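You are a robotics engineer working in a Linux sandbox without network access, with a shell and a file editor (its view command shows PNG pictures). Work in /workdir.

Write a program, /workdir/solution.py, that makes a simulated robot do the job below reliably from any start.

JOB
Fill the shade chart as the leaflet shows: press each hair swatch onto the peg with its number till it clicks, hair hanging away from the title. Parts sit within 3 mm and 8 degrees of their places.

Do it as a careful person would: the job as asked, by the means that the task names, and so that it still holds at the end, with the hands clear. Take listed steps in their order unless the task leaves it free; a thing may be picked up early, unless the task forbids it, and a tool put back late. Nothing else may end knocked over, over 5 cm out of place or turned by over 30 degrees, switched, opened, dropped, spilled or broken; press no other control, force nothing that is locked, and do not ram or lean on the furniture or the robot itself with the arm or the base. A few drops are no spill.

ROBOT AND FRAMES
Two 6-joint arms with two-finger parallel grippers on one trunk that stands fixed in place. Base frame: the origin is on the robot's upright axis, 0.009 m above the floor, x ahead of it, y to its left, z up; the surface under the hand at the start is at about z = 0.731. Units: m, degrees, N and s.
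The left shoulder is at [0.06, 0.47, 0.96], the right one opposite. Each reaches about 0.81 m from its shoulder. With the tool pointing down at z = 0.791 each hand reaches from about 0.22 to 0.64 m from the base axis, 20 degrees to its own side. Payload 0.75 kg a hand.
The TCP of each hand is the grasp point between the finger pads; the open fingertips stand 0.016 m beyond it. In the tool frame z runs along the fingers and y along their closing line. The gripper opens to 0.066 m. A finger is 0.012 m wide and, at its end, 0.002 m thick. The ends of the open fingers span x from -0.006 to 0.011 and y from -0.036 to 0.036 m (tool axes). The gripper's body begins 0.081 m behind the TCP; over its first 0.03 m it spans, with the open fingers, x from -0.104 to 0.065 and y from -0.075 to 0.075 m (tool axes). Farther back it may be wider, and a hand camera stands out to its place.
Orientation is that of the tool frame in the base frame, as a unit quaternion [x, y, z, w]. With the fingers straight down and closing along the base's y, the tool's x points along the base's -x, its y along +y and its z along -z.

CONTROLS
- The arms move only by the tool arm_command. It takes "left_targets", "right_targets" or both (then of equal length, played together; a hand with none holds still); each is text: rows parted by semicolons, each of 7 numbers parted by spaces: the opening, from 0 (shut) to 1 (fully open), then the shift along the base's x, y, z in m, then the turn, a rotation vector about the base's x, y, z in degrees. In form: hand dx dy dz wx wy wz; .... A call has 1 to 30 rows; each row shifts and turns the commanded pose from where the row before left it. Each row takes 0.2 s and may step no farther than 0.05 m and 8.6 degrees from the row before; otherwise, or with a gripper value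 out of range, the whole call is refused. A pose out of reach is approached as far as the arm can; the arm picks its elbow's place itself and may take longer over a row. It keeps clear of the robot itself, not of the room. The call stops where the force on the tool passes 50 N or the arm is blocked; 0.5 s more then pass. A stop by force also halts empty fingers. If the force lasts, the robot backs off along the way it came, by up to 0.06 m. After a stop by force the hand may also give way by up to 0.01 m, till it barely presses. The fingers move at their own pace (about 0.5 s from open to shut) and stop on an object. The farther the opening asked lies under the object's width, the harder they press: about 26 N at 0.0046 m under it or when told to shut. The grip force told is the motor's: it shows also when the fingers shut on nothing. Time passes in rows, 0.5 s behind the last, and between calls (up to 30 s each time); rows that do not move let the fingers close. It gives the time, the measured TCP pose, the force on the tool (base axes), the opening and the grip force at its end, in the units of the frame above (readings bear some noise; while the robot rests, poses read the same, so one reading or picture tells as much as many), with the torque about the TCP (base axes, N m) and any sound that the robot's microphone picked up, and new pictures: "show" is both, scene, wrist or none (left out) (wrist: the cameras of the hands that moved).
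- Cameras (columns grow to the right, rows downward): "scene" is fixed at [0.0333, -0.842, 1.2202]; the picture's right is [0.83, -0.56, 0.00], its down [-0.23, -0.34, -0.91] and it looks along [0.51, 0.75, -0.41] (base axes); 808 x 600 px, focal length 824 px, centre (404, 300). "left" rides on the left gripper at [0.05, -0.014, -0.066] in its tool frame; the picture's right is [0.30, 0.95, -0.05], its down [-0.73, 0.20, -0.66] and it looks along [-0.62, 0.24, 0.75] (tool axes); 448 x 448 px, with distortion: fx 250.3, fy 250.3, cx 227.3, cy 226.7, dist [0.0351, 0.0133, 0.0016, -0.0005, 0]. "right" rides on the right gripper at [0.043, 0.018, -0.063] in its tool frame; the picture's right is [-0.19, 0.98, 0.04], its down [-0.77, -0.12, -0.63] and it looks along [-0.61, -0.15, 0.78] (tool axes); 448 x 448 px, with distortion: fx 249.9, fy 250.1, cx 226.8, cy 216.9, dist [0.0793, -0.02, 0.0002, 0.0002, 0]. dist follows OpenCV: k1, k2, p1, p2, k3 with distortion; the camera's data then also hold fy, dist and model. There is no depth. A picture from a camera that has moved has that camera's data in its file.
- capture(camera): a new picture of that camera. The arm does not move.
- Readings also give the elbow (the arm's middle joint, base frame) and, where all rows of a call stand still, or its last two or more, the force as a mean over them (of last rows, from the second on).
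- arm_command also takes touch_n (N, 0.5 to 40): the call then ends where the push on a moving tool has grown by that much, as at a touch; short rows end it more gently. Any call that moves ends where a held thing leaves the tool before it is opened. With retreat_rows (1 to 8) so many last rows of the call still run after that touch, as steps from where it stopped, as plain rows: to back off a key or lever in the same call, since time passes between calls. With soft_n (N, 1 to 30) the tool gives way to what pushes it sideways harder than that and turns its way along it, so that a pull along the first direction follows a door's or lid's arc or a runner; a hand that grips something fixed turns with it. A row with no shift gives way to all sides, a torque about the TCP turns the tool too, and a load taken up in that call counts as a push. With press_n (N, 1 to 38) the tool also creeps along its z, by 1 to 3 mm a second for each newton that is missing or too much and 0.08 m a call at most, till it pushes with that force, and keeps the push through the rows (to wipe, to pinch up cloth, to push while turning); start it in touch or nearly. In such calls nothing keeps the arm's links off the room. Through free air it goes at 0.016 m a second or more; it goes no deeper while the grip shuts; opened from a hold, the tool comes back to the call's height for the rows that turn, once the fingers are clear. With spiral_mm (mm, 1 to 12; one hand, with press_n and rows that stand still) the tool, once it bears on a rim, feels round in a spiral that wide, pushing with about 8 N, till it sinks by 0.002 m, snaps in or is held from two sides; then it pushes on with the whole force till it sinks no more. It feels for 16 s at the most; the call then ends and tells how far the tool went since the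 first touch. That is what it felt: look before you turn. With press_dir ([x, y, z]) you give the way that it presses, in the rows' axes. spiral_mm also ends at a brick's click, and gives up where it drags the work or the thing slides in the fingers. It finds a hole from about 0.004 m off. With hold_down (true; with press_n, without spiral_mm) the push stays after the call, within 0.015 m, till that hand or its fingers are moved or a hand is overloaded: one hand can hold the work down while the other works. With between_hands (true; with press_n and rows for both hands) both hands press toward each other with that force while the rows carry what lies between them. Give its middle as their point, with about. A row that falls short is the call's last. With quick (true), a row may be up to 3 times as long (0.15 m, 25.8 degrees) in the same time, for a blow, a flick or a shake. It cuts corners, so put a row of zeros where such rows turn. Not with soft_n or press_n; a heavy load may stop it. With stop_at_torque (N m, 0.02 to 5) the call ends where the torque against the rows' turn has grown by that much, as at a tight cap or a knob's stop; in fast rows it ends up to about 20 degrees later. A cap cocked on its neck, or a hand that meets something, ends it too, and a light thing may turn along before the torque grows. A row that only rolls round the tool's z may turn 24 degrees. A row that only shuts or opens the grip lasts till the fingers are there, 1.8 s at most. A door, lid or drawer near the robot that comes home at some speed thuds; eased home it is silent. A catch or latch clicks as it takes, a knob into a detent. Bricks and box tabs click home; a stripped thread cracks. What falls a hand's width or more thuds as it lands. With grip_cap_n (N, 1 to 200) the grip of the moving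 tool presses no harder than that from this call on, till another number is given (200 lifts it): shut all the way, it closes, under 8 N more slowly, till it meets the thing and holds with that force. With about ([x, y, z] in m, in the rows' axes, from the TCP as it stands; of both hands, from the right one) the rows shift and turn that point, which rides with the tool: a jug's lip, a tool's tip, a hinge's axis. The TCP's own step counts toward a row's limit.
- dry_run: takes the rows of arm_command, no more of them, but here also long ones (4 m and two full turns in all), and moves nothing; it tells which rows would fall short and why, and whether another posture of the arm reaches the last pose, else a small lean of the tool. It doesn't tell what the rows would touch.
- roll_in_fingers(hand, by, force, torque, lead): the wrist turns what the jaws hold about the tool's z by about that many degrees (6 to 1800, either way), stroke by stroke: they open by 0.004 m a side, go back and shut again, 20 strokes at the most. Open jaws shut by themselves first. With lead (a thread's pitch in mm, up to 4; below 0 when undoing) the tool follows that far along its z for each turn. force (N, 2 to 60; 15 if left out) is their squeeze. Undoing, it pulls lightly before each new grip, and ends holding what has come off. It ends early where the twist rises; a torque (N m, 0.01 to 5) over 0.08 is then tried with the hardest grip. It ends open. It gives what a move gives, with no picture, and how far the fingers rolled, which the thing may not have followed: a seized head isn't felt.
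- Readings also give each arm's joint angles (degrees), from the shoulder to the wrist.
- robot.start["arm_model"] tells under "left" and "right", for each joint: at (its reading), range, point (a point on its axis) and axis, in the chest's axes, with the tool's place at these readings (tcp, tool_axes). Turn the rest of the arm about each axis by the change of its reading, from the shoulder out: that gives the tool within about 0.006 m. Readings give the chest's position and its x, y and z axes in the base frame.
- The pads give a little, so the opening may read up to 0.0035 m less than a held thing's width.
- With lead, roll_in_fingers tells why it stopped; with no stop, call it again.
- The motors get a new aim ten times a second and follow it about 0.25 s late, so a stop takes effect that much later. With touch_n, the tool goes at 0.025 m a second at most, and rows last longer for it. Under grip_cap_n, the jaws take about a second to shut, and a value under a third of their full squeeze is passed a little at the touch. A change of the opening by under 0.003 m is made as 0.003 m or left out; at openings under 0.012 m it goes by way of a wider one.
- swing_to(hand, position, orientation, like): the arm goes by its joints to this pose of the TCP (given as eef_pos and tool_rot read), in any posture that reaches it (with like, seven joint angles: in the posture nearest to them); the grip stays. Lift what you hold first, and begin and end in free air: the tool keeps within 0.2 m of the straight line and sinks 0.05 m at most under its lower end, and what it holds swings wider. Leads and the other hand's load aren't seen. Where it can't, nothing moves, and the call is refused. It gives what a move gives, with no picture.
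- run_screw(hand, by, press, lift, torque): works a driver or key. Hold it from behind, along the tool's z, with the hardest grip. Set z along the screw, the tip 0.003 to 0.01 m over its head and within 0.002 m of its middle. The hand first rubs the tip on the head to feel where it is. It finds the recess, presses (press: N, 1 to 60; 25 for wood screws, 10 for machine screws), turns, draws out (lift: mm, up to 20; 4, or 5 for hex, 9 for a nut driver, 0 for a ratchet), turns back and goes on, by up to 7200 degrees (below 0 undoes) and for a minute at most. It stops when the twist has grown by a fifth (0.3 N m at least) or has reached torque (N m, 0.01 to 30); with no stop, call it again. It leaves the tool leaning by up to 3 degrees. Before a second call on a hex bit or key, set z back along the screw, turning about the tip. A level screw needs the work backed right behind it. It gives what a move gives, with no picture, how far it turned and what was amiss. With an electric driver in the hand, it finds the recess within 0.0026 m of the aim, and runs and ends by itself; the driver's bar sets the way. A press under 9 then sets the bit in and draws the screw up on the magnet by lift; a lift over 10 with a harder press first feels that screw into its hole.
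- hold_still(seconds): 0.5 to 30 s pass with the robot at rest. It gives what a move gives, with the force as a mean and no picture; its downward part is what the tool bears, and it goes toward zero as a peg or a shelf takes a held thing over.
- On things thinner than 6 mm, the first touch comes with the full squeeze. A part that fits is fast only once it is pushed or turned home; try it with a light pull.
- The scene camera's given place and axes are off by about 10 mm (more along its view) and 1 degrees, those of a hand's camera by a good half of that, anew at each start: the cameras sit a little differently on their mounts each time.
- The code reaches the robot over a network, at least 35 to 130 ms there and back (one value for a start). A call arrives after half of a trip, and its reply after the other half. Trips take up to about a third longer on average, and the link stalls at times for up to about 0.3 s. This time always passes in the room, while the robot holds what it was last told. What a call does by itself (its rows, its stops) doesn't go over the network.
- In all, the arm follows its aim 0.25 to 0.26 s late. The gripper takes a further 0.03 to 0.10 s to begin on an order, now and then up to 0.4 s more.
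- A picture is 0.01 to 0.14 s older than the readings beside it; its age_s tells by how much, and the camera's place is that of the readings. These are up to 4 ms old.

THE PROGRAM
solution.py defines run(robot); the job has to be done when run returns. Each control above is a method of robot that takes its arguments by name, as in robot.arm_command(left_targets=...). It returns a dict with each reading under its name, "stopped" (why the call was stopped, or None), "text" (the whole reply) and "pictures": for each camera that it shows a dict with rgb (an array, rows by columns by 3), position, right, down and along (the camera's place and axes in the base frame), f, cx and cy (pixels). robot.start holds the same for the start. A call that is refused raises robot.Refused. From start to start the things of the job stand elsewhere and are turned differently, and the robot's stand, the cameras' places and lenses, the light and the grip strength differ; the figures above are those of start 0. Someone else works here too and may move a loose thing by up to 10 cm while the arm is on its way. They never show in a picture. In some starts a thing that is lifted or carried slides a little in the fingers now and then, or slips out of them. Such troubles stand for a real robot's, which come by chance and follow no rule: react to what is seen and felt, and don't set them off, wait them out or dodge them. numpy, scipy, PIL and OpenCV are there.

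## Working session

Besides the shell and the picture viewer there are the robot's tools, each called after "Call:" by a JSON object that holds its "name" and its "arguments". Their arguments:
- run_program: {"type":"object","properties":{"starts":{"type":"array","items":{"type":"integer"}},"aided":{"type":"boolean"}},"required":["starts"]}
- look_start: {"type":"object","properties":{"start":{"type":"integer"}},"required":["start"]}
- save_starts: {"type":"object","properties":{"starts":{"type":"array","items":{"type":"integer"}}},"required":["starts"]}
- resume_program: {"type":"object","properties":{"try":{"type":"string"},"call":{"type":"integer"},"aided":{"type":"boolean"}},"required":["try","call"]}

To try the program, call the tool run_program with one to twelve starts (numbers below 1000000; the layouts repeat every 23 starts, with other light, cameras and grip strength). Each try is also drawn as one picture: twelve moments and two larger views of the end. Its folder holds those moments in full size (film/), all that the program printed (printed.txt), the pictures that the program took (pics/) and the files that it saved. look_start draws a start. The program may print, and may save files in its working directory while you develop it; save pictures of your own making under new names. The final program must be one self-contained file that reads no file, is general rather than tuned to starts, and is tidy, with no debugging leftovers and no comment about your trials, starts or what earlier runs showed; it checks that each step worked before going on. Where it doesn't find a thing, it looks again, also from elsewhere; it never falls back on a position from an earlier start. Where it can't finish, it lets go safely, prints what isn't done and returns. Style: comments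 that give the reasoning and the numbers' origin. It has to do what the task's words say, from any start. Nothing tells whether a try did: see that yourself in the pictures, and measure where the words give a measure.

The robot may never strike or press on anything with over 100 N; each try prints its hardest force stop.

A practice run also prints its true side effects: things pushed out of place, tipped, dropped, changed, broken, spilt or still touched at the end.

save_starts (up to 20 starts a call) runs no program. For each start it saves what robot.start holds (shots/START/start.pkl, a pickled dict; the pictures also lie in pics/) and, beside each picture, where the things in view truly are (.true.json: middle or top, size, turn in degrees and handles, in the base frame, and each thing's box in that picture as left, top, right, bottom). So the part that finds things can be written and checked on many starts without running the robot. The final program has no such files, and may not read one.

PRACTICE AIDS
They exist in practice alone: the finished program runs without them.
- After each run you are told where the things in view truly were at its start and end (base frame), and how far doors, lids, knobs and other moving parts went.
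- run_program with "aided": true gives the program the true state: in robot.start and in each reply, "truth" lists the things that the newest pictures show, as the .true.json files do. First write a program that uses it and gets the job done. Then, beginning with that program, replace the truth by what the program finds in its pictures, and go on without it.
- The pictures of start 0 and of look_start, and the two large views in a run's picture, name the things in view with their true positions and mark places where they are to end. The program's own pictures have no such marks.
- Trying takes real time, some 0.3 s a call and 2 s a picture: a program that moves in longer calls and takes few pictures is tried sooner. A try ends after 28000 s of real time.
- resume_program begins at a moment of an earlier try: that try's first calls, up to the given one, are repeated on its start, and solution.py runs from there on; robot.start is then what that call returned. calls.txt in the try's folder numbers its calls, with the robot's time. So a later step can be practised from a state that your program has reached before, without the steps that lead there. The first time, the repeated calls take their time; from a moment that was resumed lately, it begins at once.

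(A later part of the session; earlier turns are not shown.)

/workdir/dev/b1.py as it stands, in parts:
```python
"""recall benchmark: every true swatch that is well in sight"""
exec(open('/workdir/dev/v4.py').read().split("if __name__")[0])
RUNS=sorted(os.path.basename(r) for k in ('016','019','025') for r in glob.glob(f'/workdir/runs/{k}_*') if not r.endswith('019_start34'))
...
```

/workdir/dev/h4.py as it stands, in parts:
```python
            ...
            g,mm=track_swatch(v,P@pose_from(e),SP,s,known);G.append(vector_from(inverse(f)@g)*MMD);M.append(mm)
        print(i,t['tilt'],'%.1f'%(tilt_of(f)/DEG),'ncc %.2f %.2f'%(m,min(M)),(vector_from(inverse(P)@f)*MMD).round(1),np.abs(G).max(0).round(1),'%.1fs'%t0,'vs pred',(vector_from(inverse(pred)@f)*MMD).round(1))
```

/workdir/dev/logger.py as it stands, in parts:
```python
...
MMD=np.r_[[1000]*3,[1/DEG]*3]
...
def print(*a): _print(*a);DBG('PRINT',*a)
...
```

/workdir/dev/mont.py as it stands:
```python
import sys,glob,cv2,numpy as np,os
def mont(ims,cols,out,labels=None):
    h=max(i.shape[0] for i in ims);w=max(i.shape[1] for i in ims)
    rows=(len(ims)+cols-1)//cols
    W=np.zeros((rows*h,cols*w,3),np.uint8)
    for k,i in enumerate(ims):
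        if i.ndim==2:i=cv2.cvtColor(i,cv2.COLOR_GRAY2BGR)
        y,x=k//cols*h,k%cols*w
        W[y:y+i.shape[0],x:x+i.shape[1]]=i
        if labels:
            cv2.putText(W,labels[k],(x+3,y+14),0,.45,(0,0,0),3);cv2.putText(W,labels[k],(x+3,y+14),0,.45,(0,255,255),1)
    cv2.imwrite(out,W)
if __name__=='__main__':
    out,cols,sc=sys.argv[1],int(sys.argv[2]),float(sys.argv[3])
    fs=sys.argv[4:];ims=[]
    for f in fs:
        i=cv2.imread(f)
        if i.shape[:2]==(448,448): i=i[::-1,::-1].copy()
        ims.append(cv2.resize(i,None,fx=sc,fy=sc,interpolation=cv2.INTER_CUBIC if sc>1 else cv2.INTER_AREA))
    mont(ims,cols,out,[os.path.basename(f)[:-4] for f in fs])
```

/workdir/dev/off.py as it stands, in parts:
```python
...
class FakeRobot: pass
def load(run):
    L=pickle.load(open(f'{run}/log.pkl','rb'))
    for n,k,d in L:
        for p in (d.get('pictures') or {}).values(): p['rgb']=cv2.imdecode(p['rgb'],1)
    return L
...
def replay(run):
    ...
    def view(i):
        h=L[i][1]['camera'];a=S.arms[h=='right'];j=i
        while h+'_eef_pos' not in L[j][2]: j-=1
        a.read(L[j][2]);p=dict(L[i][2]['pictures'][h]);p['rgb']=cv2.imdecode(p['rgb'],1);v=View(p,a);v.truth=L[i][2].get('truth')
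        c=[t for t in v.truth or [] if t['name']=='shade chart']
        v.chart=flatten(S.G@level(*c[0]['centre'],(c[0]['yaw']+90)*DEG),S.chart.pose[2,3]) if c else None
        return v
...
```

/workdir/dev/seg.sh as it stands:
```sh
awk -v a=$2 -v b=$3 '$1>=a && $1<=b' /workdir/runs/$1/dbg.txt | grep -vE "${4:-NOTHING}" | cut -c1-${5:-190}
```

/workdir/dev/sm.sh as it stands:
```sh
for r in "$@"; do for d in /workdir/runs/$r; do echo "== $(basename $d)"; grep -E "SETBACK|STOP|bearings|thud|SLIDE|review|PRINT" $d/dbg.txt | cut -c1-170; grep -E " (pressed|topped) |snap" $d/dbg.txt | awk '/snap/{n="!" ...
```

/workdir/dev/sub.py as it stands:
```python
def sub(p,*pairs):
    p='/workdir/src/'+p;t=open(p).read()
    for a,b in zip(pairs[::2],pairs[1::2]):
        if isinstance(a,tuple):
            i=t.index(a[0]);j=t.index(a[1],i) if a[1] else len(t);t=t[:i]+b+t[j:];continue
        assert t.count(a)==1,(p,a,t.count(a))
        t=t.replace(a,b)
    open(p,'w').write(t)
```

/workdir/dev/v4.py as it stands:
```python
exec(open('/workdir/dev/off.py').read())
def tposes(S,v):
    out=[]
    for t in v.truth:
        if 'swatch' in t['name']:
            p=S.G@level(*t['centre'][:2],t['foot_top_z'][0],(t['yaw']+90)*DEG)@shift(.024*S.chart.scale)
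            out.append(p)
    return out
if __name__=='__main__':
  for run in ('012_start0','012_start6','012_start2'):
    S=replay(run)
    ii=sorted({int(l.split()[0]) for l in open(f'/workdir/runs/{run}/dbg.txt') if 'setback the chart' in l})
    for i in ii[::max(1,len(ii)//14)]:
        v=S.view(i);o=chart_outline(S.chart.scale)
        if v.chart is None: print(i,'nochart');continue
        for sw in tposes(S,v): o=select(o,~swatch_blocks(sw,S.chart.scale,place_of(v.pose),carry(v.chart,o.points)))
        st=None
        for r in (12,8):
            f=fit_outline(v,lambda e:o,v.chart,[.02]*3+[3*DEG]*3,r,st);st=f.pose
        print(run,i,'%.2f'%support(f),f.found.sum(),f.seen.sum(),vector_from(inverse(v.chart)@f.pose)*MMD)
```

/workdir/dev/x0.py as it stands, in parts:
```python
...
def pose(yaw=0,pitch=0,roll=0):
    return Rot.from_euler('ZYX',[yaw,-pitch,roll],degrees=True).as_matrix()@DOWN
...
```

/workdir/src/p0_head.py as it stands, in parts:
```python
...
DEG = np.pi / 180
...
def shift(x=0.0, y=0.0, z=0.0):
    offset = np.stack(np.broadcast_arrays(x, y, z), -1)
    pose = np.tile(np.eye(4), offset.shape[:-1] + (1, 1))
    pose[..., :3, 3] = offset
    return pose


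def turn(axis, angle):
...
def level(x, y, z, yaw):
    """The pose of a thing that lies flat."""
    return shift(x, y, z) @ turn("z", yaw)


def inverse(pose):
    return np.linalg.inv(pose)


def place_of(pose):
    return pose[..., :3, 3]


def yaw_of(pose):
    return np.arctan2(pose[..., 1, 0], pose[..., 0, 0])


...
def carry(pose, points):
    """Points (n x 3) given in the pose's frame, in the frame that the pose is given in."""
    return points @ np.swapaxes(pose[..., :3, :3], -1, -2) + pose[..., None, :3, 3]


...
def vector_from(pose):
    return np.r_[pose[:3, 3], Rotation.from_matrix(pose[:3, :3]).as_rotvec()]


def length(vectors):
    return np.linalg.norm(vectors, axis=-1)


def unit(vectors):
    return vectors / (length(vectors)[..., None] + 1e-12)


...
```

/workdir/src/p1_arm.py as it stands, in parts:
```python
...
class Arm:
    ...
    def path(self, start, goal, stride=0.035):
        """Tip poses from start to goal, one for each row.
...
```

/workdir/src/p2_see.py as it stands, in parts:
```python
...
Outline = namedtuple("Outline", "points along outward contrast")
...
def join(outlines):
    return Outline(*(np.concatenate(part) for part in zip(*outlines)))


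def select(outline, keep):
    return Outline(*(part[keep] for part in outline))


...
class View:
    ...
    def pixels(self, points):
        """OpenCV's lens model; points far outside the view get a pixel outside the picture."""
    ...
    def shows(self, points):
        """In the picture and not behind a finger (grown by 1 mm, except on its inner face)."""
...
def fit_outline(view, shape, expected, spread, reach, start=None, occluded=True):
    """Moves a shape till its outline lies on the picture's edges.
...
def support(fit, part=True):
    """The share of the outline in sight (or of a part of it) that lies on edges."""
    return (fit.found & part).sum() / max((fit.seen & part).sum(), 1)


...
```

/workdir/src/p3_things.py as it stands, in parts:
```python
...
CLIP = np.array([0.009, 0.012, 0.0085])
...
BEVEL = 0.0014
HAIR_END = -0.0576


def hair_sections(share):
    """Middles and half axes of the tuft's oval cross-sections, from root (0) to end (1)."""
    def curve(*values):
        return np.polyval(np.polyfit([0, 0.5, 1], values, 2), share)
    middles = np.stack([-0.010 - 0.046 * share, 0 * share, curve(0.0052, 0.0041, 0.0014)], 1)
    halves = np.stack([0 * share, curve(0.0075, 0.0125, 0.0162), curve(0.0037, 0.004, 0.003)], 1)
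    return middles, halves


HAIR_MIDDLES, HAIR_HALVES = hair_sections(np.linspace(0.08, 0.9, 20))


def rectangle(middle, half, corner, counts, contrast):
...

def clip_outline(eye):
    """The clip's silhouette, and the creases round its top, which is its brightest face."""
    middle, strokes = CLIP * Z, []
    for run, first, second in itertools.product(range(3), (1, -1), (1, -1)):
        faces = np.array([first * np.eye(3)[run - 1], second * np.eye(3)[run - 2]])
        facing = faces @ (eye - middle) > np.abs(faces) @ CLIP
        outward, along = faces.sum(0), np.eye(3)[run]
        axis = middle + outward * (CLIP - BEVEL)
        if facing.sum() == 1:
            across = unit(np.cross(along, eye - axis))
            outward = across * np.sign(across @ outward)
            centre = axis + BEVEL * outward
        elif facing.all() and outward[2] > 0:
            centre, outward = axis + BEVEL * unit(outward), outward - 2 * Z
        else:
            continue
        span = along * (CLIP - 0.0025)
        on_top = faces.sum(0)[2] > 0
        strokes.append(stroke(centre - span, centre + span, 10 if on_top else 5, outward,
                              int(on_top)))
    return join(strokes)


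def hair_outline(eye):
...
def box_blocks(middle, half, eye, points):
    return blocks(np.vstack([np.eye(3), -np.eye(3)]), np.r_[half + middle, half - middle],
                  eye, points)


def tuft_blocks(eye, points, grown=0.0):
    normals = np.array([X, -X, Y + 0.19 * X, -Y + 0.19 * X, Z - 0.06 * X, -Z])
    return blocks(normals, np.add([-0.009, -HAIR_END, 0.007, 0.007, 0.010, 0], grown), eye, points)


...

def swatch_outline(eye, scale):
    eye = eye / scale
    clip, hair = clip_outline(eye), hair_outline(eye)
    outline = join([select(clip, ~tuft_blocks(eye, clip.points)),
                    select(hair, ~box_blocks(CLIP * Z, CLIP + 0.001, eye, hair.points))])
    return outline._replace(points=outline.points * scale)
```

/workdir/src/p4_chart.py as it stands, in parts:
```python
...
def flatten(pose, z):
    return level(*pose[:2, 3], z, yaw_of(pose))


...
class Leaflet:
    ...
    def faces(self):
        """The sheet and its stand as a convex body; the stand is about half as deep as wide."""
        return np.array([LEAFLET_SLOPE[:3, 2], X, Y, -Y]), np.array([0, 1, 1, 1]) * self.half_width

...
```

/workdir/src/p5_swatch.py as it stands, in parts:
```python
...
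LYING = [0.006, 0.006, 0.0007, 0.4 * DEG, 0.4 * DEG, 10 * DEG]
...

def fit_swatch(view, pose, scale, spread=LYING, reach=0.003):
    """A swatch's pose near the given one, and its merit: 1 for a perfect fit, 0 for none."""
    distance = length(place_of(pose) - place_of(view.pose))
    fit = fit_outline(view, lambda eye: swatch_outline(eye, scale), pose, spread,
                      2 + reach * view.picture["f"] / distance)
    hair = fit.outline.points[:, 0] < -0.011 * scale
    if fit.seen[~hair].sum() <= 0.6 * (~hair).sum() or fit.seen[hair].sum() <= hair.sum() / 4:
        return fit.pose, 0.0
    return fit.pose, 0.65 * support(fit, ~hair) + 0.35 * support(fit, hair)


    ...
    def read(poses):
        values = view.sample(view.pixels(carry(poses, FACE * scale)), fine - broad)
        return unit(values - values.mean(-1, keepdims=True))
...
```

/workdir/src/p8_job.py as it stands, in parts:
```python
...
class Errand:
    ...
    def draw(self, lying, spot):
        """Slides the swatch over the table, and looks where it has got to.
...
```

Call:
{"name": "run_program", "arguments": {"starts": [34,70,71,72,74,75,76,77], "aided": true}}

```text
start 34: the program ran to its end; ended at 1366 s after 793 calls; force stops 0; side effects: none; picture: runs/027_start34/film.png
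truly, at the start (base frame, m): hair swatch middle [0.55, -0.148, 0.745], turned 113.0 degrees; hair swatch middle [0.735, -0.23, 0.745], turned -100.0 degrees; hair swatch middle [0.657, -0.146, 0.745], turned -95.0 degrees; hair swatch middle [0.508, 0.255, 0.745], turned -77.0 degrees; hair swatch middle [0.382, -0.231, 0.745], turned 115.0 degrees; hair swatch middle [0.465, -0.204, 0.745], turned -101.0 degrees; hair swatch middle [0.498, 0.416, 0.745], turned 77.0 degrees; hair swatch middle [0.629, 0.397, 0.745], turned 125.0 degrees; hair swatch middle [0.545, -0.259, 0.745], turned -53.0 degrees; hair swatch middle [0.32, 0.175, 0.745], turned 123.0 degrees; hair swatch middle [0.6, 0.295, 0.745], turned 71.0 degrees; hair swatch middle [0.34, 0.337, 0.745], turned -73.0 degrees; shade chart middle [0.539, 0.059, 0.749], turned -84.0 degrees
truly, at the end (base frame, m): hair swatch middle [0.574, 0.189, 0.762], turned -84.0 degrees; hair swatch middle [0.582, 0.114, 0.762], turned -84.0 degrees; hair swatch middle [0.59, 0.039, 0.762], turned -85.0 degrees; hair swatch middle [0.598, -0.036, 0.762], turned -84.0 degrees; hair swatch middle [0.495, 0.181, 0.762], turned -84.0 degrees; hair swatch middle [0.503, 0.106, 0.762], turned -84.0 degrees; hair swatch middle [0.511, 0.031, 0.762], turned -84.0 degrees; hair swatch middle [0.52, -0.045, 0.762], turned -84.0 degrees; hair swatch middle [0.417, 0.172, 0.762], turned -83.0 degrees; hair swatch middle [0.425, 0.097, 0.762], turned -84.0 degrees; hair swatch middle [0.433, 0.022, 0.762], turned -84.0 degrees; hair swatch middle [0.441, -0.053, 0.762], turned -84.0 degrees
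12 of 12 swatches have clicked onto their pegs.

start 70: the program ran to its end; ended at 1086 s after 619 calls; force stops 0; side effects: none; picture: runs/027_start70/film.png
truly, at the start (base frame, m): hair swatch middle [0.507, 0.39, 0.748], turned -61.0 degrees; hair swatch middle [0.547, -0.194, 0.748], turned 97.0 degrees; hair swatch middle [0.654, 0.352, 0.748], turned -93.0 degrees; hair swatch middle [0.436, -0.226, 0.748], turned -125.0 degrees; hair swatch middle [0.536, -0.304, 0.748], turned 78.0 degrees; hair swatch middle [0.403, 0.29, 0.748], turned 108.0 degrees; hair swatch middle [0.719, -0.259, 0.748], turned 103.0 degrees; hair swatch middle [0.336, -0.23, 0.748], turned 80.0 degrees; hair swatch middle [0.522, 0.265, 0.748], turned -89.0 degrees; hair swatch middle [0.626, 0.267, 0.748], turned 84.0 degrees; hair swatch middle [0.396, 0.346, 0.748], turned -67.0 degrees; hair swatch middle [0.628, -0.238, 0.748], turned -125.0 degrees; shade chart middle [0.537, 0.049, 0.751], turned -89.0 degrees
truly, at the end (base frame, m): hair swatch middle [0.585, 0.179, 0.765], turned -89.0 degrees; hair swatch middle [0.587, 0.1, 0.765], turned -89.0 degrees; hair swatch middle [0.588, 0.021, 0.765], turned -90.0 degrees; hair swatch middle [0.589, -0.058, 0.765], turned -89.0 degrees; hair swatch middle [0.503, 0.177, 0.765], turned -87.0 degrees; hair swatch middle [0.504, 0.099, 0.765], turned -89.0 degrees; hair swatch middle [0.506, 0.019, 0.765], turned -88.0 degrees; hair swatch middle [0.507, -0.059, 0.765], turned -90.0 degrees; hair swatch middle [0.42, 0.177, 0.765], turned -89.0 degrees; hair swatch middle [0.422, 0.098, 0.765], turned -89.0 degrees; hair swatch middle [0.423, 0.018, 0.765], turned -89.0 degrees; hair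 swatch middle [0.424, -0.061, 0.765], turned -89.0 degrees
12 of 12 swatches have clicked onto their pegs.

start 71: the program ran to its end; ended at 1122 s after 624 calls; force stops 0; side effects: none; picture: runs/027_start71/film.png
truly, at the start (base frame, m): hair swatch middle [0.404, -0.219, 0.741], turned -146.0 degrees; hair swatch middle [0.632, 0.22, 0.741], turned -106.0 degrees; hair swatch middle [0.486, -0.328, 0.741], turned 110.0 degrees; hair swatch middle [0.642, 0.352, 0.741], turned 85.0 degrees; hair swatch middle [0.518, -0.258, 0.741], turned 90.0 degrees; hair swatch middle [0.324, 0.158, 0.741], turned 100.0 degrees; hair swatch middle [0.342, 0.235, 0.741], turned 119.0 degrees; hair swatch middle [0.692, -0.282, 0.741], turned -113.0 degrees; hair swatch middle [0.606, -0.223, 0.741], turned -59.0 degrees; hair swatch middle [0.301, -0.258, 0.741], turned 105.0 degrees; hair swatch middle [0.54, 0.239, 0.741], turned 90.0 degrees; hair swatch middle [0.539, 0.386, 0.741], turned 96.0 degrees; shade chart middle [0.524, 0.014, 0.744], turned -91.0 degrees
truly, at the end (base frame, m): hair swatch middle [0.578, 0.143, 0.758], turned -90.0 degrees; hair swatch middle [0.577, 0.064, 0.758], turned -91.0 degrees; hair swatch middle [0.575, -0.015, 0.758], turned -91.0 degrees; hair swatch middle [0.574, -0.094, 0.758], turned -91.0 degrees; hair swatch middle [0.496, 0.144, 0.758], turned -90.0 degrees; hair swatch middle [0.494, 0.066, 0.758], turned -91.0 degrees; hair swatch middle [0.493, -0.013, 0.758], turned -91.0 degrees; hair swatch middle [0.492, -0.092, 0.758], turned -91.0 degrees; hair swatch middle [0.414, 0.146, 0.758], turned -91.0 degrees; hair swatch middle [0.412, 0.067, 0.758], turned -91.0 degrees; hair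 swatch middle [0.411, -0.012, 0.758], turned -91.0 degrees; hair swatch middle [0.409, -0.09, 0.758], turned -92.0 degrees
12 of 12 swatches have clicked onto their pegs.

start 72: the program ran to its end; ended at 2092 s after 1000 calls; force stops 0; side effects: none; picture: runs/027_start72/film.png
truly, at the start (base frame, m): hair swatch middle [0.502, -0.308, 0.745], turned -129.0 degrees; hair swatch middle [0.491, -0.219, 0.745], turned 81.0 degrees; hair swatch middle [0.635, 0.173, 0.745], turned -107.0 degrees; hair swatch middle [0.526, -0.365, 0.745], turned -83.0 degrees; hair swatch middle [0.653, 0.301, 0.745], turned -61.0 degrees; hair swatch middle [0.406, -0.201, 0.745], turned -130.0 degrees; hair swatch middle [0.455, 0.222, 0.745], turned -84.0 degrees; hair swatch middle [0.552, 0.227, 0.745], turned 73.0 degrees; hair swatch middle [0.631, -0.301, 0.745], turned -108.0 degrees; hair swatch middle [0.566, 0.328, 0.745], turned -129.0 degrees; hair swatch middle [0.361, 0.193, 0.745], turned -49.0 degrees; hair swatch middle [0.38, -0.348, 0.745], turned -102.0 degrees; shade chart middle [0.529, -0.021, 0.748], turned -99.0 degrees
truly, at the end (base frame, m): hair swatch middle [0.383, -0.209, 0.75], turned -56.0 degrees; hair swatch middle [0.578, 0.012, 0.76], turned -100.0 degrees; hair swatch middle [0.566, -0.055, 0.76], turned -100.0 degrees; hair swatch middle [0.555, -0.123, 0.76], turned -100.0 degrees; hair swatch middle [0.519, 0.092, 0.76], turned -100.0 degrees; hair swatch middle [0.507, 0.025, 0.76], turned -100.0 degrees; hair swatch middle [0.495, -0.044, 0.76], turned -99.0 degrees; hair swatch middle [0.484, -0.111, 0.76], turned -100.0 degrees; hair swatch middle [0.448, 0.105, 0.76], turned -100.0 degrees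; hair swatch middle [0.436, 0.036, 0.76], turned -99.0 degrees; hair swatch middle [0.425, -0.032, 0.76], turned -99.0 degrees; hair swatch middle [0.413, -0.099, 0.76], turned -100.0 degrees
Not done: row 1, peg 1 from the left: its swatch is nowhere to be seen
11 of 12 swatches have clicked onto their pegs.

start 74: the program ran to its end; ended at 1112 s after 611 calls; force stops 0; side effects: none; picture: runs/027_start74/film.png
truly, at the start (base frame, m): hair swatch middle [0.348, 0.087, 0.746], turned 103.0 degrees; hair swatch middle [0.664, 0.313, 0.746], turned -86.0 degrees; hair swatch middle [0.406, -0.184, 0.746], turned 96.0 degrees; hair swatch middle [0.511, -0.238, 0.746], turned -80.0 degrees; hair swatch middle [0.708, 0.259, 0.746], turned 101.0 degrees; hair swatch middle [0.523, 0.303, 0.746], turned -67.0 degrees; hair swatch middle [0.511, 0.217, 0.746], turned -93.0 degrees; hair swatch middle [0.603, -0.317, 0.746], turned -102.0 degrees; hair swatch middle [0.628, -0.219, 0.746], turned -93.0 degrees; hair swatch middle [0.427, -0.298, 0.746], turned -104.0 degrees; hair swatch middle [0.353, -0.245, 0.746], turned 60.0 degrees; hair swatch middle [0.303, 0.307, 0.746], turned -97.0 degrees; shade chart middle [0.538, 0.025, 0.749], turned -87.0 degrees
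truly, at the end (base frame, m): hair swatch middle [0.575, 0.145, 0.762], turned -87.0 degrees; hair swatch middle [0.579, 0.075, 0.762], turned -86.0 degrees; hair swatch middle [0.584, 0.005, 0.762], turned -87.0 degrees; hair swatch middle [0.588, -0.065, 0.762], turned -87.0 degrees; hair swatch middle [0.503, 0.141, 0.762], turned -87.0 degrees; hair swatch middle [0.507, 0.071, 0.762], turned -86.0 degrees; hair swatch middle [0.515, -0.069, 0.762], turned -86.0 degrees; hair swatch middle [0.43, 0.137, 0.762], turned -87.0 degrees; hair swatch middle [0.434, 0.067, 0.762], turned -87.0 degrees; hair swatch middle [0.438, -0.004, 0.762], turned -85.0 degrees; hair swatch middle [0.442, -0.073, 0.762], turned -87.0 degrees
12 of 12 swatches have clicked onto their pegs.

start 75: the program crashed; ended at 1194 s after 660 calls; force stops 0; side effects: shade board is still touched; picture: runs/027_start75/film.png
truly, at the start (base frame, m): hair swatch middle [0.532, -0.349, 0.741], turned 79.0 degrees; hair swatch middle [0.55, 0.308, 0.741], turned -115.0 degrees; hair swatch middle [0.549, -0.196, 0.741], turned -78.0 degrees; hair swatch middle [0.445, -0.219, 0.741], turned -145.0 degrees; hair swatch middle [0.361, -0.287, 0.741], turned 61.0 degrees; hair swatch middle [0.625, 0.258, 0.741], turned -111.0 degrees; hair swatch middle [0.496, 0.373, 0.741], turned -79.0 degrees; hair swatch middle [0.695, -0.202, 0.741], turned -144.0 degrees; hair swatch middle [0.428, 0.241, 0.741], turned -74.0 degrees; hair swatch middle [0.426, 0.304, 0.741], turned -69.0 degrees; hair swatch middle [0.538, 0.247, 0.741], turned -80.0 degrees; hair swatch middle [0.644, -0.283, 0.741], turned -118.0 degrees; shade chart middle [0.545, 0.015, 0.744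], turned -87.0 degrees
truly, at the end (base frame, m): hair swatch middle [0.563, 0.144, 0.758], turned -88.0 degrees; hair swatch middle [0.566, 0.067, 0.758], turned -86.0 degrees; hair swatch middle [0.569, -0.009, 0.758], turned -88.0 degrees; hair swatch middle [0.424, -0.249, 0.736], turned 120.0 degrees; hair swatch middle [0.483, 0.141, 0.758], turned -88.0 degrees; hair swatch middle [0.486, 0.064, 0.758], turned -88.0 degrees; hair swatch middle [0.489, -0.012, 0.758], turned -87.0 degrees; hair swatch middle [0.492, -0.089, 0.758], turned -87.0 degrees; hair swatch middle [0.428, 0.241, 0.741], turned -74.0 degrees; hair swatch middle [0.426, 0.304, 0.741], turned -69.0 degrees; hair swatch middle [0.538, 0.247, 0.741], turned -80.0 degrees; hair swatch middle [0.644, -0.283, 0.741], turned -118.0 degrees; shade chart middle [0.505, 0.014, 0.744], turned -88.0 degrees; chart leaflet middle [0.827, 0.087, 0.872], turned -90.0 degrees
Traceback (most recent call last):
  File "solution.py", line 1768, in move_chart
    self.slide_chart(goal)
    ~~~~~~~~~~~~~~~~^^^^^^
  File "solution.py", line 1818, in slide_chart
    drive({arm: np.vstack([leg, leg[-1:]]) @ hold.tip for arm, hold in holds.items()},
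    ~~~~~^^^^^^^^^^^^^^^^^^^^^^^^^^^^^^^^^^^^^^^^^^^^^^^^^^^^^^^^^^^^^^^^^^^^^^^^^^^^^
  File "solution.py", line 358, in drive
    raise Setback(stopped)
<run_path>.Setback: stopped in row 10 (right hand): the held thing left the tool; the commanded pose is now the measured one

During handling of the above exception, another exception occurred:

Traceback (most recent call last):
  File "solution.py", line 1932, in run
    try: _run(r)
         ~~~~^^^
  File "solution.py", line 1840, in run
    job.do()
    ~~~~~~^^
  File "solution.py", line 1714, in do
    self.fill(row)
    ~~~~~~~~~^^^^^
  File "solution.py", line 1729, in fill
    self.move_chart(self.berth(peg))
    ~~~~~~~~~~~~~~~^^^^^^^^^^^^^^^^^
  File "solution.py", line 1770, in move_chart
    DBG('SETBACK slide', setback)
    ~~~^^^^^^^^^^^^^^^^^^^^^^^^^^
  File "solution.py", line 1891, in DBG
    if _N[0]>14: raise RuntimeError('too many setbacks')
                 ^^^^^^^^^^^^^^^^^^^^^^^^^^^^^^^^^^^^^^^
RuntimeError: too many setbacks

start 76: the program ran to its end; ended at 1027 s after 592 calls; force stops 0; side effects: none; picture: runs/027_start76/film.png
truly, at the start (base frame, m): hair swatch middle [0.526, -0.194, 0.748], turned -90.0 degrees; hair swatch middle [0.53, 0.252, 0.748], turned 87.0 degrees; hair swatch middle [0.382, -0.19, 0.748], turned 90.0 degrees; hair swatch middle [0.348, 0.253, 0.748], turned -102.0 degrees; hair swatch middle [0.634, 0.243, 0.748], turned -116.0 degrees; hair swatch middle [0.59, -0.299, 0.748], turned -125.0 degrees; hair swatch middle [0.639, 0.334, 0.748], turned 107.0 degrees; hair swatch middle [0.321, -0.243, 0.748], turned 90.0 degrees; hair swatch middle [0.541, 0.329, 0.748], turned -108.0 degrees; hair swatch middle [0.444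, 0.267, 0.748], turned -72.0 degrees; hair swatch middle [0.489, -0.288, 0.748], turned 106.0 degrees; hair swatch middle [0.654, -0.219, 0.748], turned 51.0 degrees; shade chart middle [0.518, 0.017, 0.751], turned -95.0 degrees
truly, at the end (base frame, m): hair swatch middle [0.577, 0.133, 0.765], turned -96.0 degrees; hair swatch middle [0.569, 0.059, 0.765], turned -96.0 degrees; hair swatch middle [0.561, -0.016, 0.765], turned -96.0 degrees; hair swatch middle [0.553, -0.09, 0.765], turned -96.0 degrees; hair swatch middle [0.5, 0.142, 0.765], turned -96.0 degrees; hair swatch middle [0.492, 0.067, 0.765], turned -96.0 degrees; hair swatch middle [0.484, -0.007, 0.765], turned -96.0 degrees; hair swatch middle [0.475, -0.082, 0.765], turned -96.0 degrees; hair swatch middle [0.422, 0.15, 0.765], turned -96.0 degrees; hair swatch middle [0.414, 0.075, 0.765], turned -96.0 degrees; hair swatch middle [0.406, 0.001, 0.765], turned -96.0 degrees; hair swatch middle [0.398, -0.073, 0.765], turned -98.0 degrees
12 of 12 swatches have clicked onto their pegs.

start 77: the program crashed; ended at 1100 s after 613 calls; force stops 0; side effects: none; picture: runs/027_start77/film.png
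truly, at the start (base frame, m): hair swatch middle [0.473, 0.206, 0.745], turned -69.0 degrees; hair swatch middle [0.682, 0.286, 0.745], turned 104.0 degrees; hair swatch middle [0.596, -0.364, 0.745], turned -128.0 degrees; hair swatch middle [0.311, -0.163, 0.745], turned -98.0 degrees; hair swatch middle [0.648, 0.22, 0.745], turned -122.0 degrees; hair swatch middle [0.334, -0.296, 0.745], turned -93.0 degrees; hair swatch middle [0.562, 0.303, 0.745], turned 63.0 degrees; hair swatch middle [0.506, -0.252, 0.745], turned 81.0 degrees; hair swatch middle [0.468, -0.316, 0.745], turned 87.0 degrees; hair swatch middle [0.558, 0.187, 0.745], turned -94.0 degrees; hair swatch middle [0.59, -0.287, 0.745], turned 88.0 degrees; hair swatch middle [0.354, 0.202, 0.745], turned 89.0 degrees; shade chart middle [0.541, -0.023, 0.748], turned -96.0 degrees
truly, at the end (base frame, m): hair swatch middle [0.441, 0.101, 0.762], turned -96.0 degrees; hair swatch middle [0.433, 0.026, 0.762], turned -96.0 degrees; hair swatch middle [0.479, -0.283, 0.74], turned 86.0 degrees; hair swatch middle [0.417, -0.125, 0.762], turned -96.0 degrees; hair swatch middle [0.363, 0.109, 0.762], turned -96.0 degrees; hair swatch middle [0.355, 0.034, 0.762], turned -96.0 degrees; hair swatch middle [0.347, -0.041, 0.762], turned -96.0 degrees; hair swatch middle [0.339, -0.116, 0.762], turned -96.0 degrees; hair swatch middle [0.465, -0.316, 0.745], turned 85.0 degrees; hair swatch middle [0.558, 0.187, 0.745], turned -94.0 degrees; hair swatch middle [0.591, -0.283, 0.745], turned 83.0 degrees; hair swatch middle [0.354, 0.202, 0.745], turned 89.0 degrees; shade chart middle [0.366, -0.018, 0.748], turned -96.0 degrees; chart leaflet middle [0.808, -0.026, 0.879], turned -95.0 degrees
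Traceback (most recent call last):
  File "solution.py", line 1754, in advance
    Errand(scene, swatch, grasp, peg).run(spot)
    ~~~~~~~~~~~~~~~~~~~~~~~~~~~~~~~~~~~~~^^^^^^
  File "solution.py", line 1501, in run
    self.take(origin)
    ~~~~~~~~~^^^^^^^^
  File "solution.py", line 1578, in take
    take_hold(self.grasp, lying, 0.002 if self.grasp.use == "press" else 0.008)
    ~~~~~~~~~^^^^^^^^^^^^^^^^^^^^^^^^^^^^^^^^^^^^^^^^^^^^^^^^^^^^^^^^^^^^^^^^^^
  File "solution.py", line 1467, in take_hold
    raise Setback("the fingers do not get down to it")
<run_path>.Setback: the fingers do not get down to it

During handling of the above exception, another exception occurred:

Traceback (most recent call last):
  File "solution.py", line 1932, in run
    try: _run(r)
         ~~~~^^^
  File "solution.py", line 1840, in run
    job.do()
    ~~~~~~^^
  File "solution.py", line 1714, in do
    self.fill(row)
    ~~~~~~~~~^^^^^
  File "solution.py", line 1729, in fill
    self.move_chart(self.berth(peg))
    ~~~~~~~~~~~~~~~^^^^^^^^^^^^^^^^^
  File "solution.py", line 1765, in move_chart
    self.clear_way(goal)
    ~~~~~~~~~~~~~~^^^^^^
  File "solution.py", line 1788, in clear_way
    if (swatch and planner.leeway(swatch.pose) > 0) or not self.advance(peg, True):
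                                                           ~~~~~~~~~~~~^^^^^^^^^^^
  File "solution.py", line 1757, in advance
    DBG('SETBACK', peg, setback)
    ~~~^^^^^^^^^^^^^^^^^^^^^^^^^
  File "solution.py", line 1891, in DBG
    if _N[0]>14: raise RuntimeError('too many setbacks')
                 ^^^^^^^^^^^^^^^^^^^^^^^^^^^^^^^^^^^^^^^
RuntimeError: too many setbacks
```

```bash
cd /workdir && bash dev/sm.sh '027_*' | grep -vE "SLIDE|review|held thing left the tool$" | cut -c1-130
```

```text
== 027_start34
54 72s bearings <533 58 754 6d> 1.02 12 [0, 1, 2, 3, 4, 5, 6, 7, 8, 9, 10, 11]
84 146s SETBACK 9 the fingers did not close on it
88 152s SETBACK 9 the swatch is not where it was
243 424s SETBACK injected drop <342 -28 799 -174d>
261 459s SETBACK injected drop <466 48 785 -173d>
307 528s SETBACK injected drop <403 168 797 166d>
324 553s SETBACK injected drop <310 -12 786 -173d>
343 588s SETBACK injected drop <474 -33 798 -174d>
353 602s SETBACK 3 seen closely, the swatch bears another number
370 631s SETBACK 3 the fingers do not get down to it
577 980s SETBACK 7 the swatch does not sit on its peg
635 1085s STOP stopped in row 10 (right hand): the held thing left the tool; the commanded pose is now the measured one
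635 1085s SETBACK slide stopped in row 10 (right hand): the held thing left the tool; the commanded pose is now the measured one
793 1366s PRINT 12 of 12 swatches have clicked onto their pegs.
8:2 20:1 24:0 34:-1!  8:7 8:0!  8:2 20:1 24:-1!  8:2 20:2 24:0!  8:1 20:1 24:0 34:-1!  8:2 20:2 24:-1!  8:7 8:1 20:1 24:1 34:-1!  
== 027_start70
54 74s bearings <533 48 756 1d> 1.07 12 [0, 1, 2, 3, 4, 5, 6, 7, 8, 9, 10, 11]
163 300s SETBACK injected drop <637 296 801 176d>
358 637s SETBACK injected drop <407 -10 798 -164d>
368 650s SETBACK 6 the swatch is not where it was
476 853s SETBACK injected drop <467 198 799 -179d>
619 1086s PRINT 12 of 12 swatches have clicked onto their pegs.
8:2 20:2 24:-0!  8:1 20:2 24:1 34:-2!  8:1 20:2 24:0!  8:8 8:9 8:9 8:9 8:2 20:2 24:0!  8:1 20:1 24:1 34:-1!  8:1 20:1 24:1 34:-1! 
== 027_start71
54 76s bearings <528 18 751 -1d> 1.06 12 [0, 1, 2, 3, 4, 5, 6, 7, 8, 9, 10, 11]
74 133s SETBACK injected drop <539 308 795 -157d>
104 181s SETBACK injected drop <327 218 795 -151d>
125 219s SETBACK 6 the swatch is not where it was
266 477s SETBACK injected drop <416 -48 795 -180d>
321 578s SETBACK injected drop <385 151 794 180d>
414 734s SETBACK injected drop <416 -108 798 177d>
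624 1122s PRINT 12 of 12 swatches have clicked onto their pegs.
8:9 8:2 20:2 24:-0!  8:9 8:3 20:2!  8:2 20:1!  8:2 20:1!  8:3 20:2!  8:2 20:1!  8:1!  8:2 20:2 24:-0!  8:8 8:1 20:1 24:-0!  8:1 20
== 027_start72
54 78s bearings <534 -19 753 -9d> 0.928 12 [0, 1, 2, 3, 4, 5, 6, 7, 8, 9, 10, 11]
117 221s SETBACK injected drop <440 -184 799 154d>
180 370s SETBACK 0 its swatch is nowhere to be seen
235 478s SETBACK injected drop <452 -57 786 171d>
353 713s SETBACK 0 its swatch is nowhere to be seen
533 1075s SETBACK 0 its swatch is nowhere to be seen
577 1165s SETBACK injected drop <477 107 786 170d>
737 1475s SETBACK 0 its swatch is nowhere to be seen
764 1528s SETBACK 0 no hand can bring its swatch there
825 1678s SETBACK 0 its swatch is nowhere to be seen
834 1695s SETBACK 0 no hand can bring its swatch there
895 1843s SETBACK 0 its swatch is nowhere to be seen
916 1889s SETBACK 0 the swatch is not where it was
977 2041s SETBACK 0 its swatch is nowhere to be seen
1000 2092s PRINT Not done: row 1, peg 1 from the left: its swatch is nowhere to be seen
1000 2092s PRINT 11 of 12 swatches have clicked onto their pegs.
8:0!  8:7 8:2 20:1!  8:0!  8:6 8:1!  8:1!  8:1!  8:0!  8:1 20:-0!  8:0!  8:0!  8:1!  
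== 027_start74
54 77s bearings <538 29 753 4d> 0.944 12 [0, 1, 2, 3, 4, 5, 6, 7, 8, 9, 10, 11]
72 137s SETBACK injected drop <375 241 797 -120d>
266 492s SETBACK 4 the swatch has shifted in the fingers
611 1112s PRINT 12 of 12 swatches have clicked onto their pegs.
8:2 20:2 24:-0!  8:1 20:1 24:-0!  8:2 20:2 24:2 34:-2!  8:2 20:1 24:0!  8:2 20:1 24:-0!  8:7 8:2 20:2 24:-0!  8:7 8:1 20:1 24:0!  
== 027_start75
54 76s bearings <548 13 750 3d> 1.03 12 [0, 1, 2, 3, 4, 5, 6, 7, 8, 9, 10, 11]
93 181s SETBACK injected drop <475 -286 792 -39d>
101 191s SETBACK 0 seen closely, the swatch bears another number
118 224s SETBACK injected drop <405 -162 792 -94d>
152 285s SETBACK injected drop <405 104 792 -177d>
250 452s SETBACK injected drop <467 -154 794 157d>
322 553s SETBACK injected drop <464 -134 791 171d>
326 558s SETBACK 3 the fingers hold the clip too near its edge to press it
350 594s SETBACK 3 the peg is out of reach with the swatch held this way
354 603s SETBACK 3 the swatch is not where it was
368 630s SETBACK 3 the fingers did not close on it
372 637s SETBACK 3 the swatch is not where it was
397 677s SETBACK 3 the peg is out of reach with the swatch held this way
401 686s SETBACK 3 the swatch is not where it was
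413 713s SETBACK 3 the swatch is not where it was
419 725s SETBACK 3 the swatch is not where it was
425 737s SETBACK 3 the swatch is not where it was
431 752s SETBACK 3 the swatch is not where it was
437 769s SETBACK 3 the swatch is not where it was
443 785s SETBACK 3 the swatch is not where it was
464 824s SETBACK 3 the swatch is not where it was
660 1194s STOP stopped in row 10 (right hand): the held thing left the tool; the commanded pose is now the measured one
8:2 20:1 24:-0!  8:2 20:-5 24:0!  8:2 20:0 24:1!  8:7 8:6 8:6 8:7 8:6 8:6 8:2 20:0 24:-0!  8:2 20:-0 24:1 34:-1!  8:3 20:1 24:0!  
== 027_start76
54 78s bearings <517 21 756 -5d> 1.01 12 [0, 1, 2, 3, 4, 5, 6, 7, 8, 9, 10, 11]
103 195s SETBACK 0 the swatch is not where it was
175 320s SETBACK injected drop <453 -50 799 -24d>
193 351s SETBACK injected drop <457 -9 789 176d>
209 382s SETBACK 2 the swatch is not where it was
303 544s SETBACK injected drop <425 157 801 174d>
400 706s SETBACK injected drop <358 -102 799 -31d>
482 852s SETBACK injected drop <444 151 797 174d>
592 1027s PRINT 12 of 12 swatches have clicked onto their pegs.
8:0!  8:0!  8:7 8:1 20:1 24:0!  8:1!  8:1!  8:0!  8:0!  8:0!  8:0!  8:0!  8:1!  8:0!  
== 027_start77
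54 78s bearings <545 -20 755 -6d> 1.02 12 [0, 1, 2, 3, 4, 5, 6, 7, 8, 9, 10, 11]
73 138s SETBACK injected drop <365 -326 796 -156d>
161 295s SETBACK injected drop <476 75 801 15d>
201 358s SETBACK injected drop <590 -318 799 148d>
213 376s SETBACK 2 the swatch is not where it was
223 396s SETBACK 2 the swatch is not where it was
233 417s SETBACK 2 the swatch is not where it was
322 546s SETBACK injected drop <563 -346 802 131d>
326 552s SETBACK 2 the clip does not go onto its peg
350 594s SETBACK 2 the peg is out of reach with the swatch held this way
356 605s SETBACK 2 the swatch is not where it was
366 624s SETBACK 2 the swatch is not where it was
397 679s SETBACK 2 the swatch is not where it was
403 695s SETBACK 2 the swatch is not where it was
409 712s SETBACK 2 the swatch is not where it was
419 731s SETBACK 2 the swatch is not where it was
429 750s SETBACK 2 the swatch is not where it was
435 763s SETBACK 2 the swatch is not where it was
469 827s SETBACK injected drop <497 -307 797 -178d>
590 1051s SETBACK 2 the swatch is not where it was
598 1071s SETBACK 2 the swatch is not where it was
8:2 20:0!  8:0!  8:7 8:7 8:7 8:7 8:7 8:7 8:7 8:7 8:1 20:-0!  8:1 20:0!  8:1!  8:1!  8:1!  
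```

```bash
cd /workdir && bash dev/seg.sh 027_start75 245 285 'approach|grip|settle|chart' 130; echo; bash dev/seg.sh 027_start77 196 262 'approach|grip|settle|chart' 130; cat > dev/v9.py <<'EOF'
"""v9.py run:call[,call] ... -> montage"""
import sys,pickle,cv2,numpy as np
sys.path.insert(0,'/workdir/dev')
from mont import mont
ims=[];lab=[]
for a in sys.argv[1:]:
    r,cs=a.split(':');L=pickle.load(open(f'/workdir/runs/{r}/log.pkl','rb'))
    for i in map(int,cs.split(',')):
        while L[i][0]!='capture': i+=1
        p=list(L[i][2]['pictures'].values())[0];ims.append(cv2.imdecode(p['rgb'],1)[::-1,::-1,::-1].copy());lab.append(f'{r[4:]}:{i}')
mont(ims,4,'/workdir/v/m.png',lab)
EOF
python3 dev/v9.py 027_start72:122,125 027_start75:262,268 027_start77:213,223,243,250
```

```text
250 452s SETBACK injected drop <467 -154 794 157d>
250 452s    setback the held thing left the tool
254 458s SETBACK 3 the held thing left the tool
258 464s PLAN 3 R(0,5) <453 -185 733 -21d> None
260 467s    inspect 1.21 [ 1.  -0.2  0.   0.   0.  -0.5]
266 476s    in_hand 0.86 [ 0.9 -0.7  1.9 -0.4 -4.4 -0. ]
269 480s    in_hand 0.846 [ 2.1  0.  -0.2  0.1 -5.4 -1.4]
271 485s    pressed 8 [ 0.1  0.5  7.3  0.3  0.2 -0.2]
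274 488s    in_hand 0.84 [-1.2 -0.2  0.1 -0.7  2.3  1.8]
276 490s    in_hand 0.857 [ 0.1  0.  -0.2  0.  -0.   0. ]
280 497s    pressed 8 [ 0.1 -0.2  6.4 -0.  -0.  -0.1]
283 500s    in_hand 0.854 [-0.1 -0.1  0.7 -0.2  0.6  0.1]
285 502s    in_hand 0.85 [-0.3  0.   0.2 -0.1  0.3 -0.1]

201 358s SETBACK injected drop <590 -318 799 148d>
201 358s    setback the held thing left the tool
205 364s SETBACK 2 the held thing left the tool
211 372s PLAN 2 R(0,5) <556 -345 739 -48d> None
213 376s SETBACK 2 the swatch is not where it was
221 391s PLAN 2 R(180,-5) <558 -345 740 -48d> None
223 396s SETBACK 2 the swatch is not where it was
231 413s PLAN 2 R(90,0) <558 -345 740 -48d> <550 -400 739 -30d>
233 417s SETBACK 2 the swatch is not where it was
239 428s PLAN 2 R(0,25) <556 -344 741 -50d> None
241 432s    inspect 1.3 [ 3.4 -1.  -2.4 -3.2  5.7  0.3]
247 442s    in_hand 0.864 [ 0.  -0.4  1.5  0.  -1.7 -0.5]
250 446s    in_hand 0.873 [-0.1 -0.1 -0.   0.   0.  -0. ]
252 450s    pressed 8 [ 1.2  1.9  7.1 -0.3 -0.4  0.3]
255 453s    in_hand 0.866 [ 0.2  0.   0.1  0.  -0.  -0.1]
258 457s    in_hand 0.868 [ 0.  -0.1 -0.1 -0.1  0.1  0.1]
261 463s    pressed 8 [-0.3  0.1  7.1 -0.  -0.7  0.9]
```

View /workdir/v/m.png

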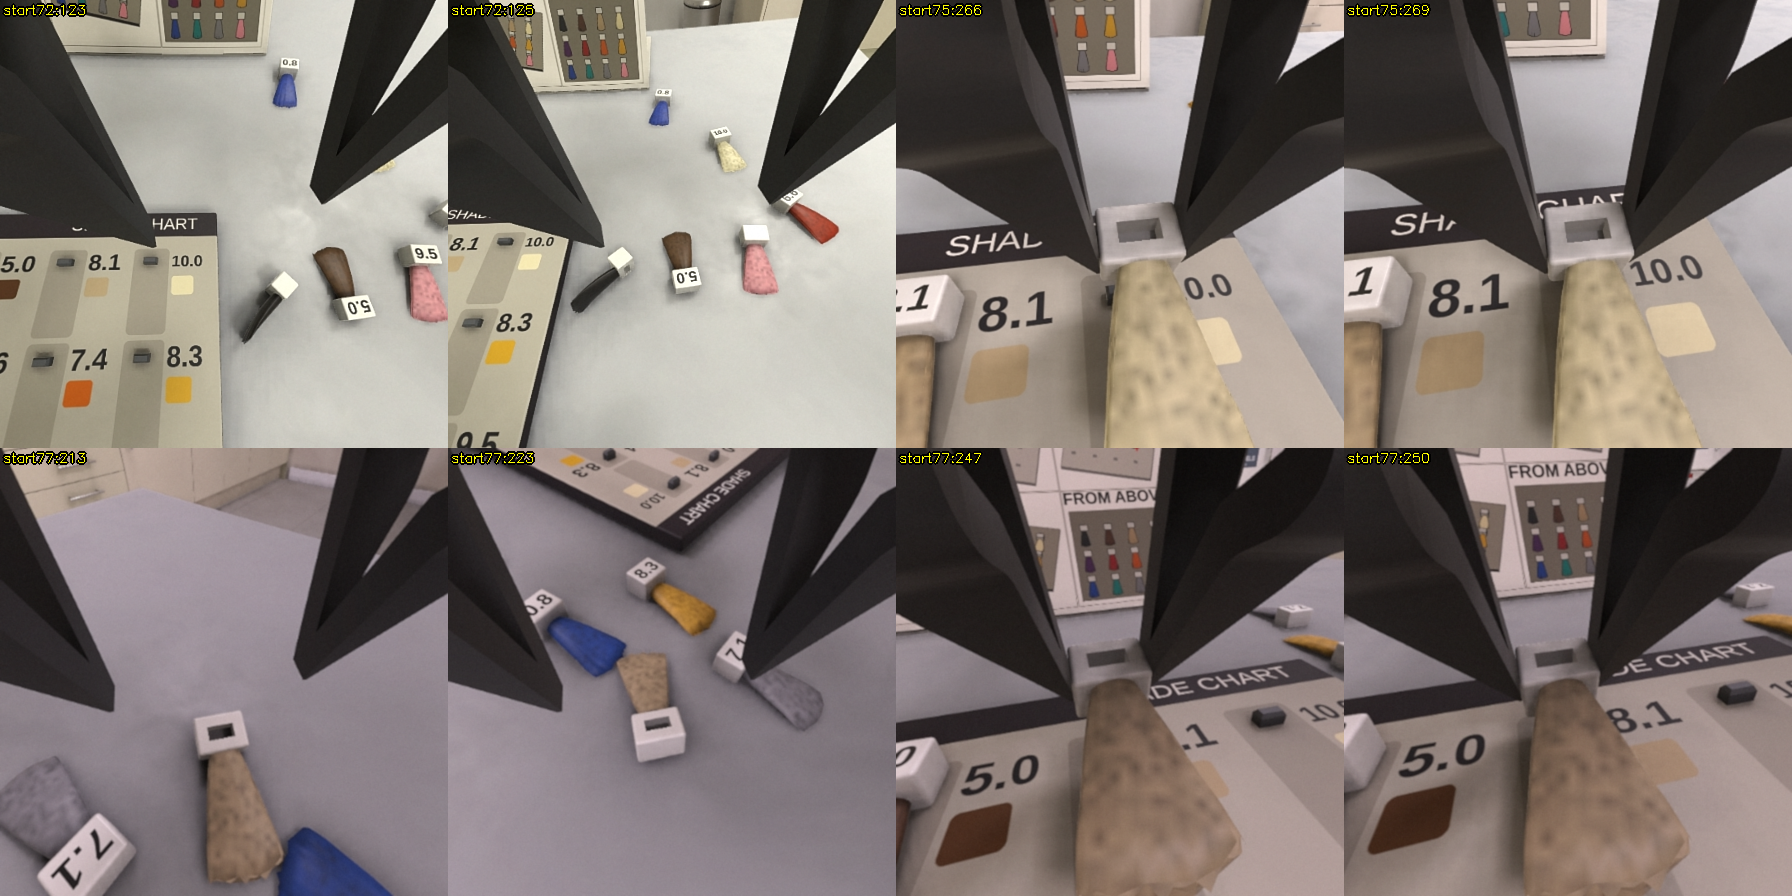

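```bash
cd /workdir && cp -r src src_bak5 && cat > /tmp/e.py <<'EOF'
exec(open('/workdir/dev/sub.py').read())
sub('p3_things.py',
('def clip_outline(eye):','    middle, strokes = CLIP'),
'''def clip_outline(eye, up):
    """The clip's silhouette, and the creases round its upper face, which is the brightest."""
''',
'''        elif facing.all() and outward[2] > 0:
            centre, outward = axis + BEVEL * unit(outward), outward - 2 * Z
''','''        elif facing.all() and outward @ up > 0:
            centre, outward = axis + BEVEL * unit(outward), outward - 2 * up
''',
'on_top = faces.sum(0)[2] > 0','on_top = faces.sum(0) @ up > 0',
('def swatch_outline(eye, scale):',None),
'''def swatch_outline(eye, scale, lie=UPRIGHT):
    eye, axes = carry(inverse(lie.pose), eye[None] / scale)[0], lie.pose[:3, :3].T
    clip, hair = clip_outline(eye, np.round(axes[:, 2])), hair_outline(eye)
    own = join([select(clip, ~tuft_blocks(eye, clip.points)),
                select(hair, ~box_blocks(CLIP * Z, CLIP + 0.001, eye, hair.points))])
    return Outline(carry(lie.pose, own.points) * scale, own.along @ axes, own.outward @ axes,
                   own.contrast)


''',
'''HAIR_END = -0.0576
''','''HAIR_END = -0.0576


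class Lie:
    """One of the ways in which a swatch can rest, and how it is tipped onto its underside."""

    def __init__(self, roll, nod, height, edge=0 * X, swing=0 * X):
        self.middle = height * Z    # of the clip; a loose swatch's pose is the level one under it
        self.pose = shift(z=height) @ turn("y", nod * DEG) @ turn("x", roll * DEG) @ shift(z=-CLIP[2])
        self.width = 2 * np.abs(self.pose[1, :3]) @ CLIP
        self.edge, self.swing = np.array(edge), swing * DEG


UPRIGHT = Lie(0, 0, CLIP[2])
''')
sub('p5_swatch.py',
'def fit_swatch(view, pose, scale, spread=LYING, reach=0.003):','def fit_swatch(view, pose, scale, spread=LYING, reach=0.003, lie=UPRIGHT):',
'lambda eye: swatch_outline(eye, scale), pose, spread,','lambda eye: swatch_outline(eye, scale, lie), pose, spread,')
EOF
python3 /tmp/e.py; cat > dev/r1.py <<'EOF'
exec(open('/workdir/dev/v4.py').read().split("if __name__")[0])
ims=[];lab=[]
for run,lo,hi,xy,lies in (('027_start72',118,200,(.383,-.209),[Lie(90,4,.0125),Lie(-90,4,.0125)]),('027_start75',255,261,(.43,-.18),[Lie(180,-15,.0102)]),('027_start75',398,470,(.424,-.249),[Lie(180,-15,.0102)]),('027_start77',206,242,(.54,-.33),[Lie(180,-15,.0102)])):
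    S=replay(run);sc=S.chart.scale;n=0
    for i in S.caps:
        if not lo<=i<=hi or n>=4: continue
        v=S.view(i);T=[t for t in v.truth if 'swatch' in t['name'] and length(np.subtract(t['centre'][:2],xy))<.025]
        if not T: continue
        t=T[0];c=carry(S.G,np.array([t['centre']]))[0]
        if length(c-place_of(v.pose))>.24 or not v.shows(c[None]).all(): continue
        best=None
        for k,lie in enumerate(lies):
            for yaw in np.arange(0,360,15)*DEG:
                p=level(*c[:2],S.chart.table,yaw)@shift(.024*sc)
                p,m=fit_swatch(v,p,sc,reach=.005,lie=lie)
                if best is None or m>best[0]: best=m,p,lie,k
        m,p,lie,k=best;top=shift(*lie.middle*sc)
        f=fit_outline(v,lambda e:swatch_outline(e,sc,lie),p,[.003,.003,.001,8*DEG,8*DEG,8*DEG],5)
        print(run,i,k,'%.2f %.2f'%(m,support(f)),place_of(p)*1000,'%.0f'%(yaw_of(p)/DEG),t['yaw'],vector_from(inverse(flatten(p,S.chart.table)@top)@f.pose@top)*MMD)
        im=draw(v,[f],3)[::-1,::-1];u=np.clip((v.pixels(c)*3).astype(int),224,448*3-224);ims.append(im[u[1]-224:u[1]+224,u[0]-224:u[0]+224][::-1,::-1].copy());lab.append(str(i));n+=1
mont(ims,4,'/workdir/v/m.png',lab)
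EOF
python3 dev/r1.py
```

```text
027_start72 123 1 0.91 0.94 [ 401.76 -226.06  738.26] -57 -56.0 [ 0.24 -0.51 -0.25 -4.47 -1.59 -0.31]
027_start72 125 1 0.90 0.93 [ 401.5  -226.    738.08] -56 -56.0 [ 0.27 -0.18  0.23  0.58 -3.03 -1.22]
027_start72 129 1 0.93 0.96 [ 402.63 -226.47  738.68] -56 -56.0 [ 0.16 -0.08  0.87  2.12  0.73  0.21]
027_start72 131 1 0.93 0.96 [ 402.43 -226.22  738.72] -56 -56.0 [-0.02 -0.28  0.77  0.52 -1.93 -0.54]
027_start75 256 0 0.94 0.97 [ 453.96 -185.25  733.05] -21 69.0 [ 0.55  0.85 -0.61  7.67 -3.85  2.71]
027_start75 258 0 0.97 0.99 [ 453.92 -185.17  733.16] -21 69.0 [ 0.58  0.88 -0.46  8.05 -3.93  2.82]
027_start75 260 0 0.88 0.93 [ 454.32 -185.28  733.45] -22 69.0 [-0.11 -0.03  0.05 -0.22  1.58 -0.34]
027_start75 464 0 0.89 0.90 [ 443.1  -254.74  733.63] -2 89.0 [-0.25  0.07  0.32  0.27  2.16 -0.3 ]
027_start77 207 0 0.83 0.87 [ 556.17 -345.15  738.84] -48 41.0 [ 0.82  0.19 -0.03  0.95 -4.17 -0.38]
027_start77 209 0 0.84 0.86 [ 556.12 -345.15  738.92] -49 41.0 [ 0.64  0.12  0.22  0.61 -3.67 -0.38]
027_start77 213 0 0.78 0.79 [ 557.66 -345.63  738.16] -48 41.0 [-0.07  0.01 -0.15 -0.48 -1.3  -0.  ]
027_start77 217 0 0.84 0.84 [ 556.4  -345.38  739.07] -49 41.0 [ 0.02 -0.04  0.99  0.59 -2.07 -0.17]
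```

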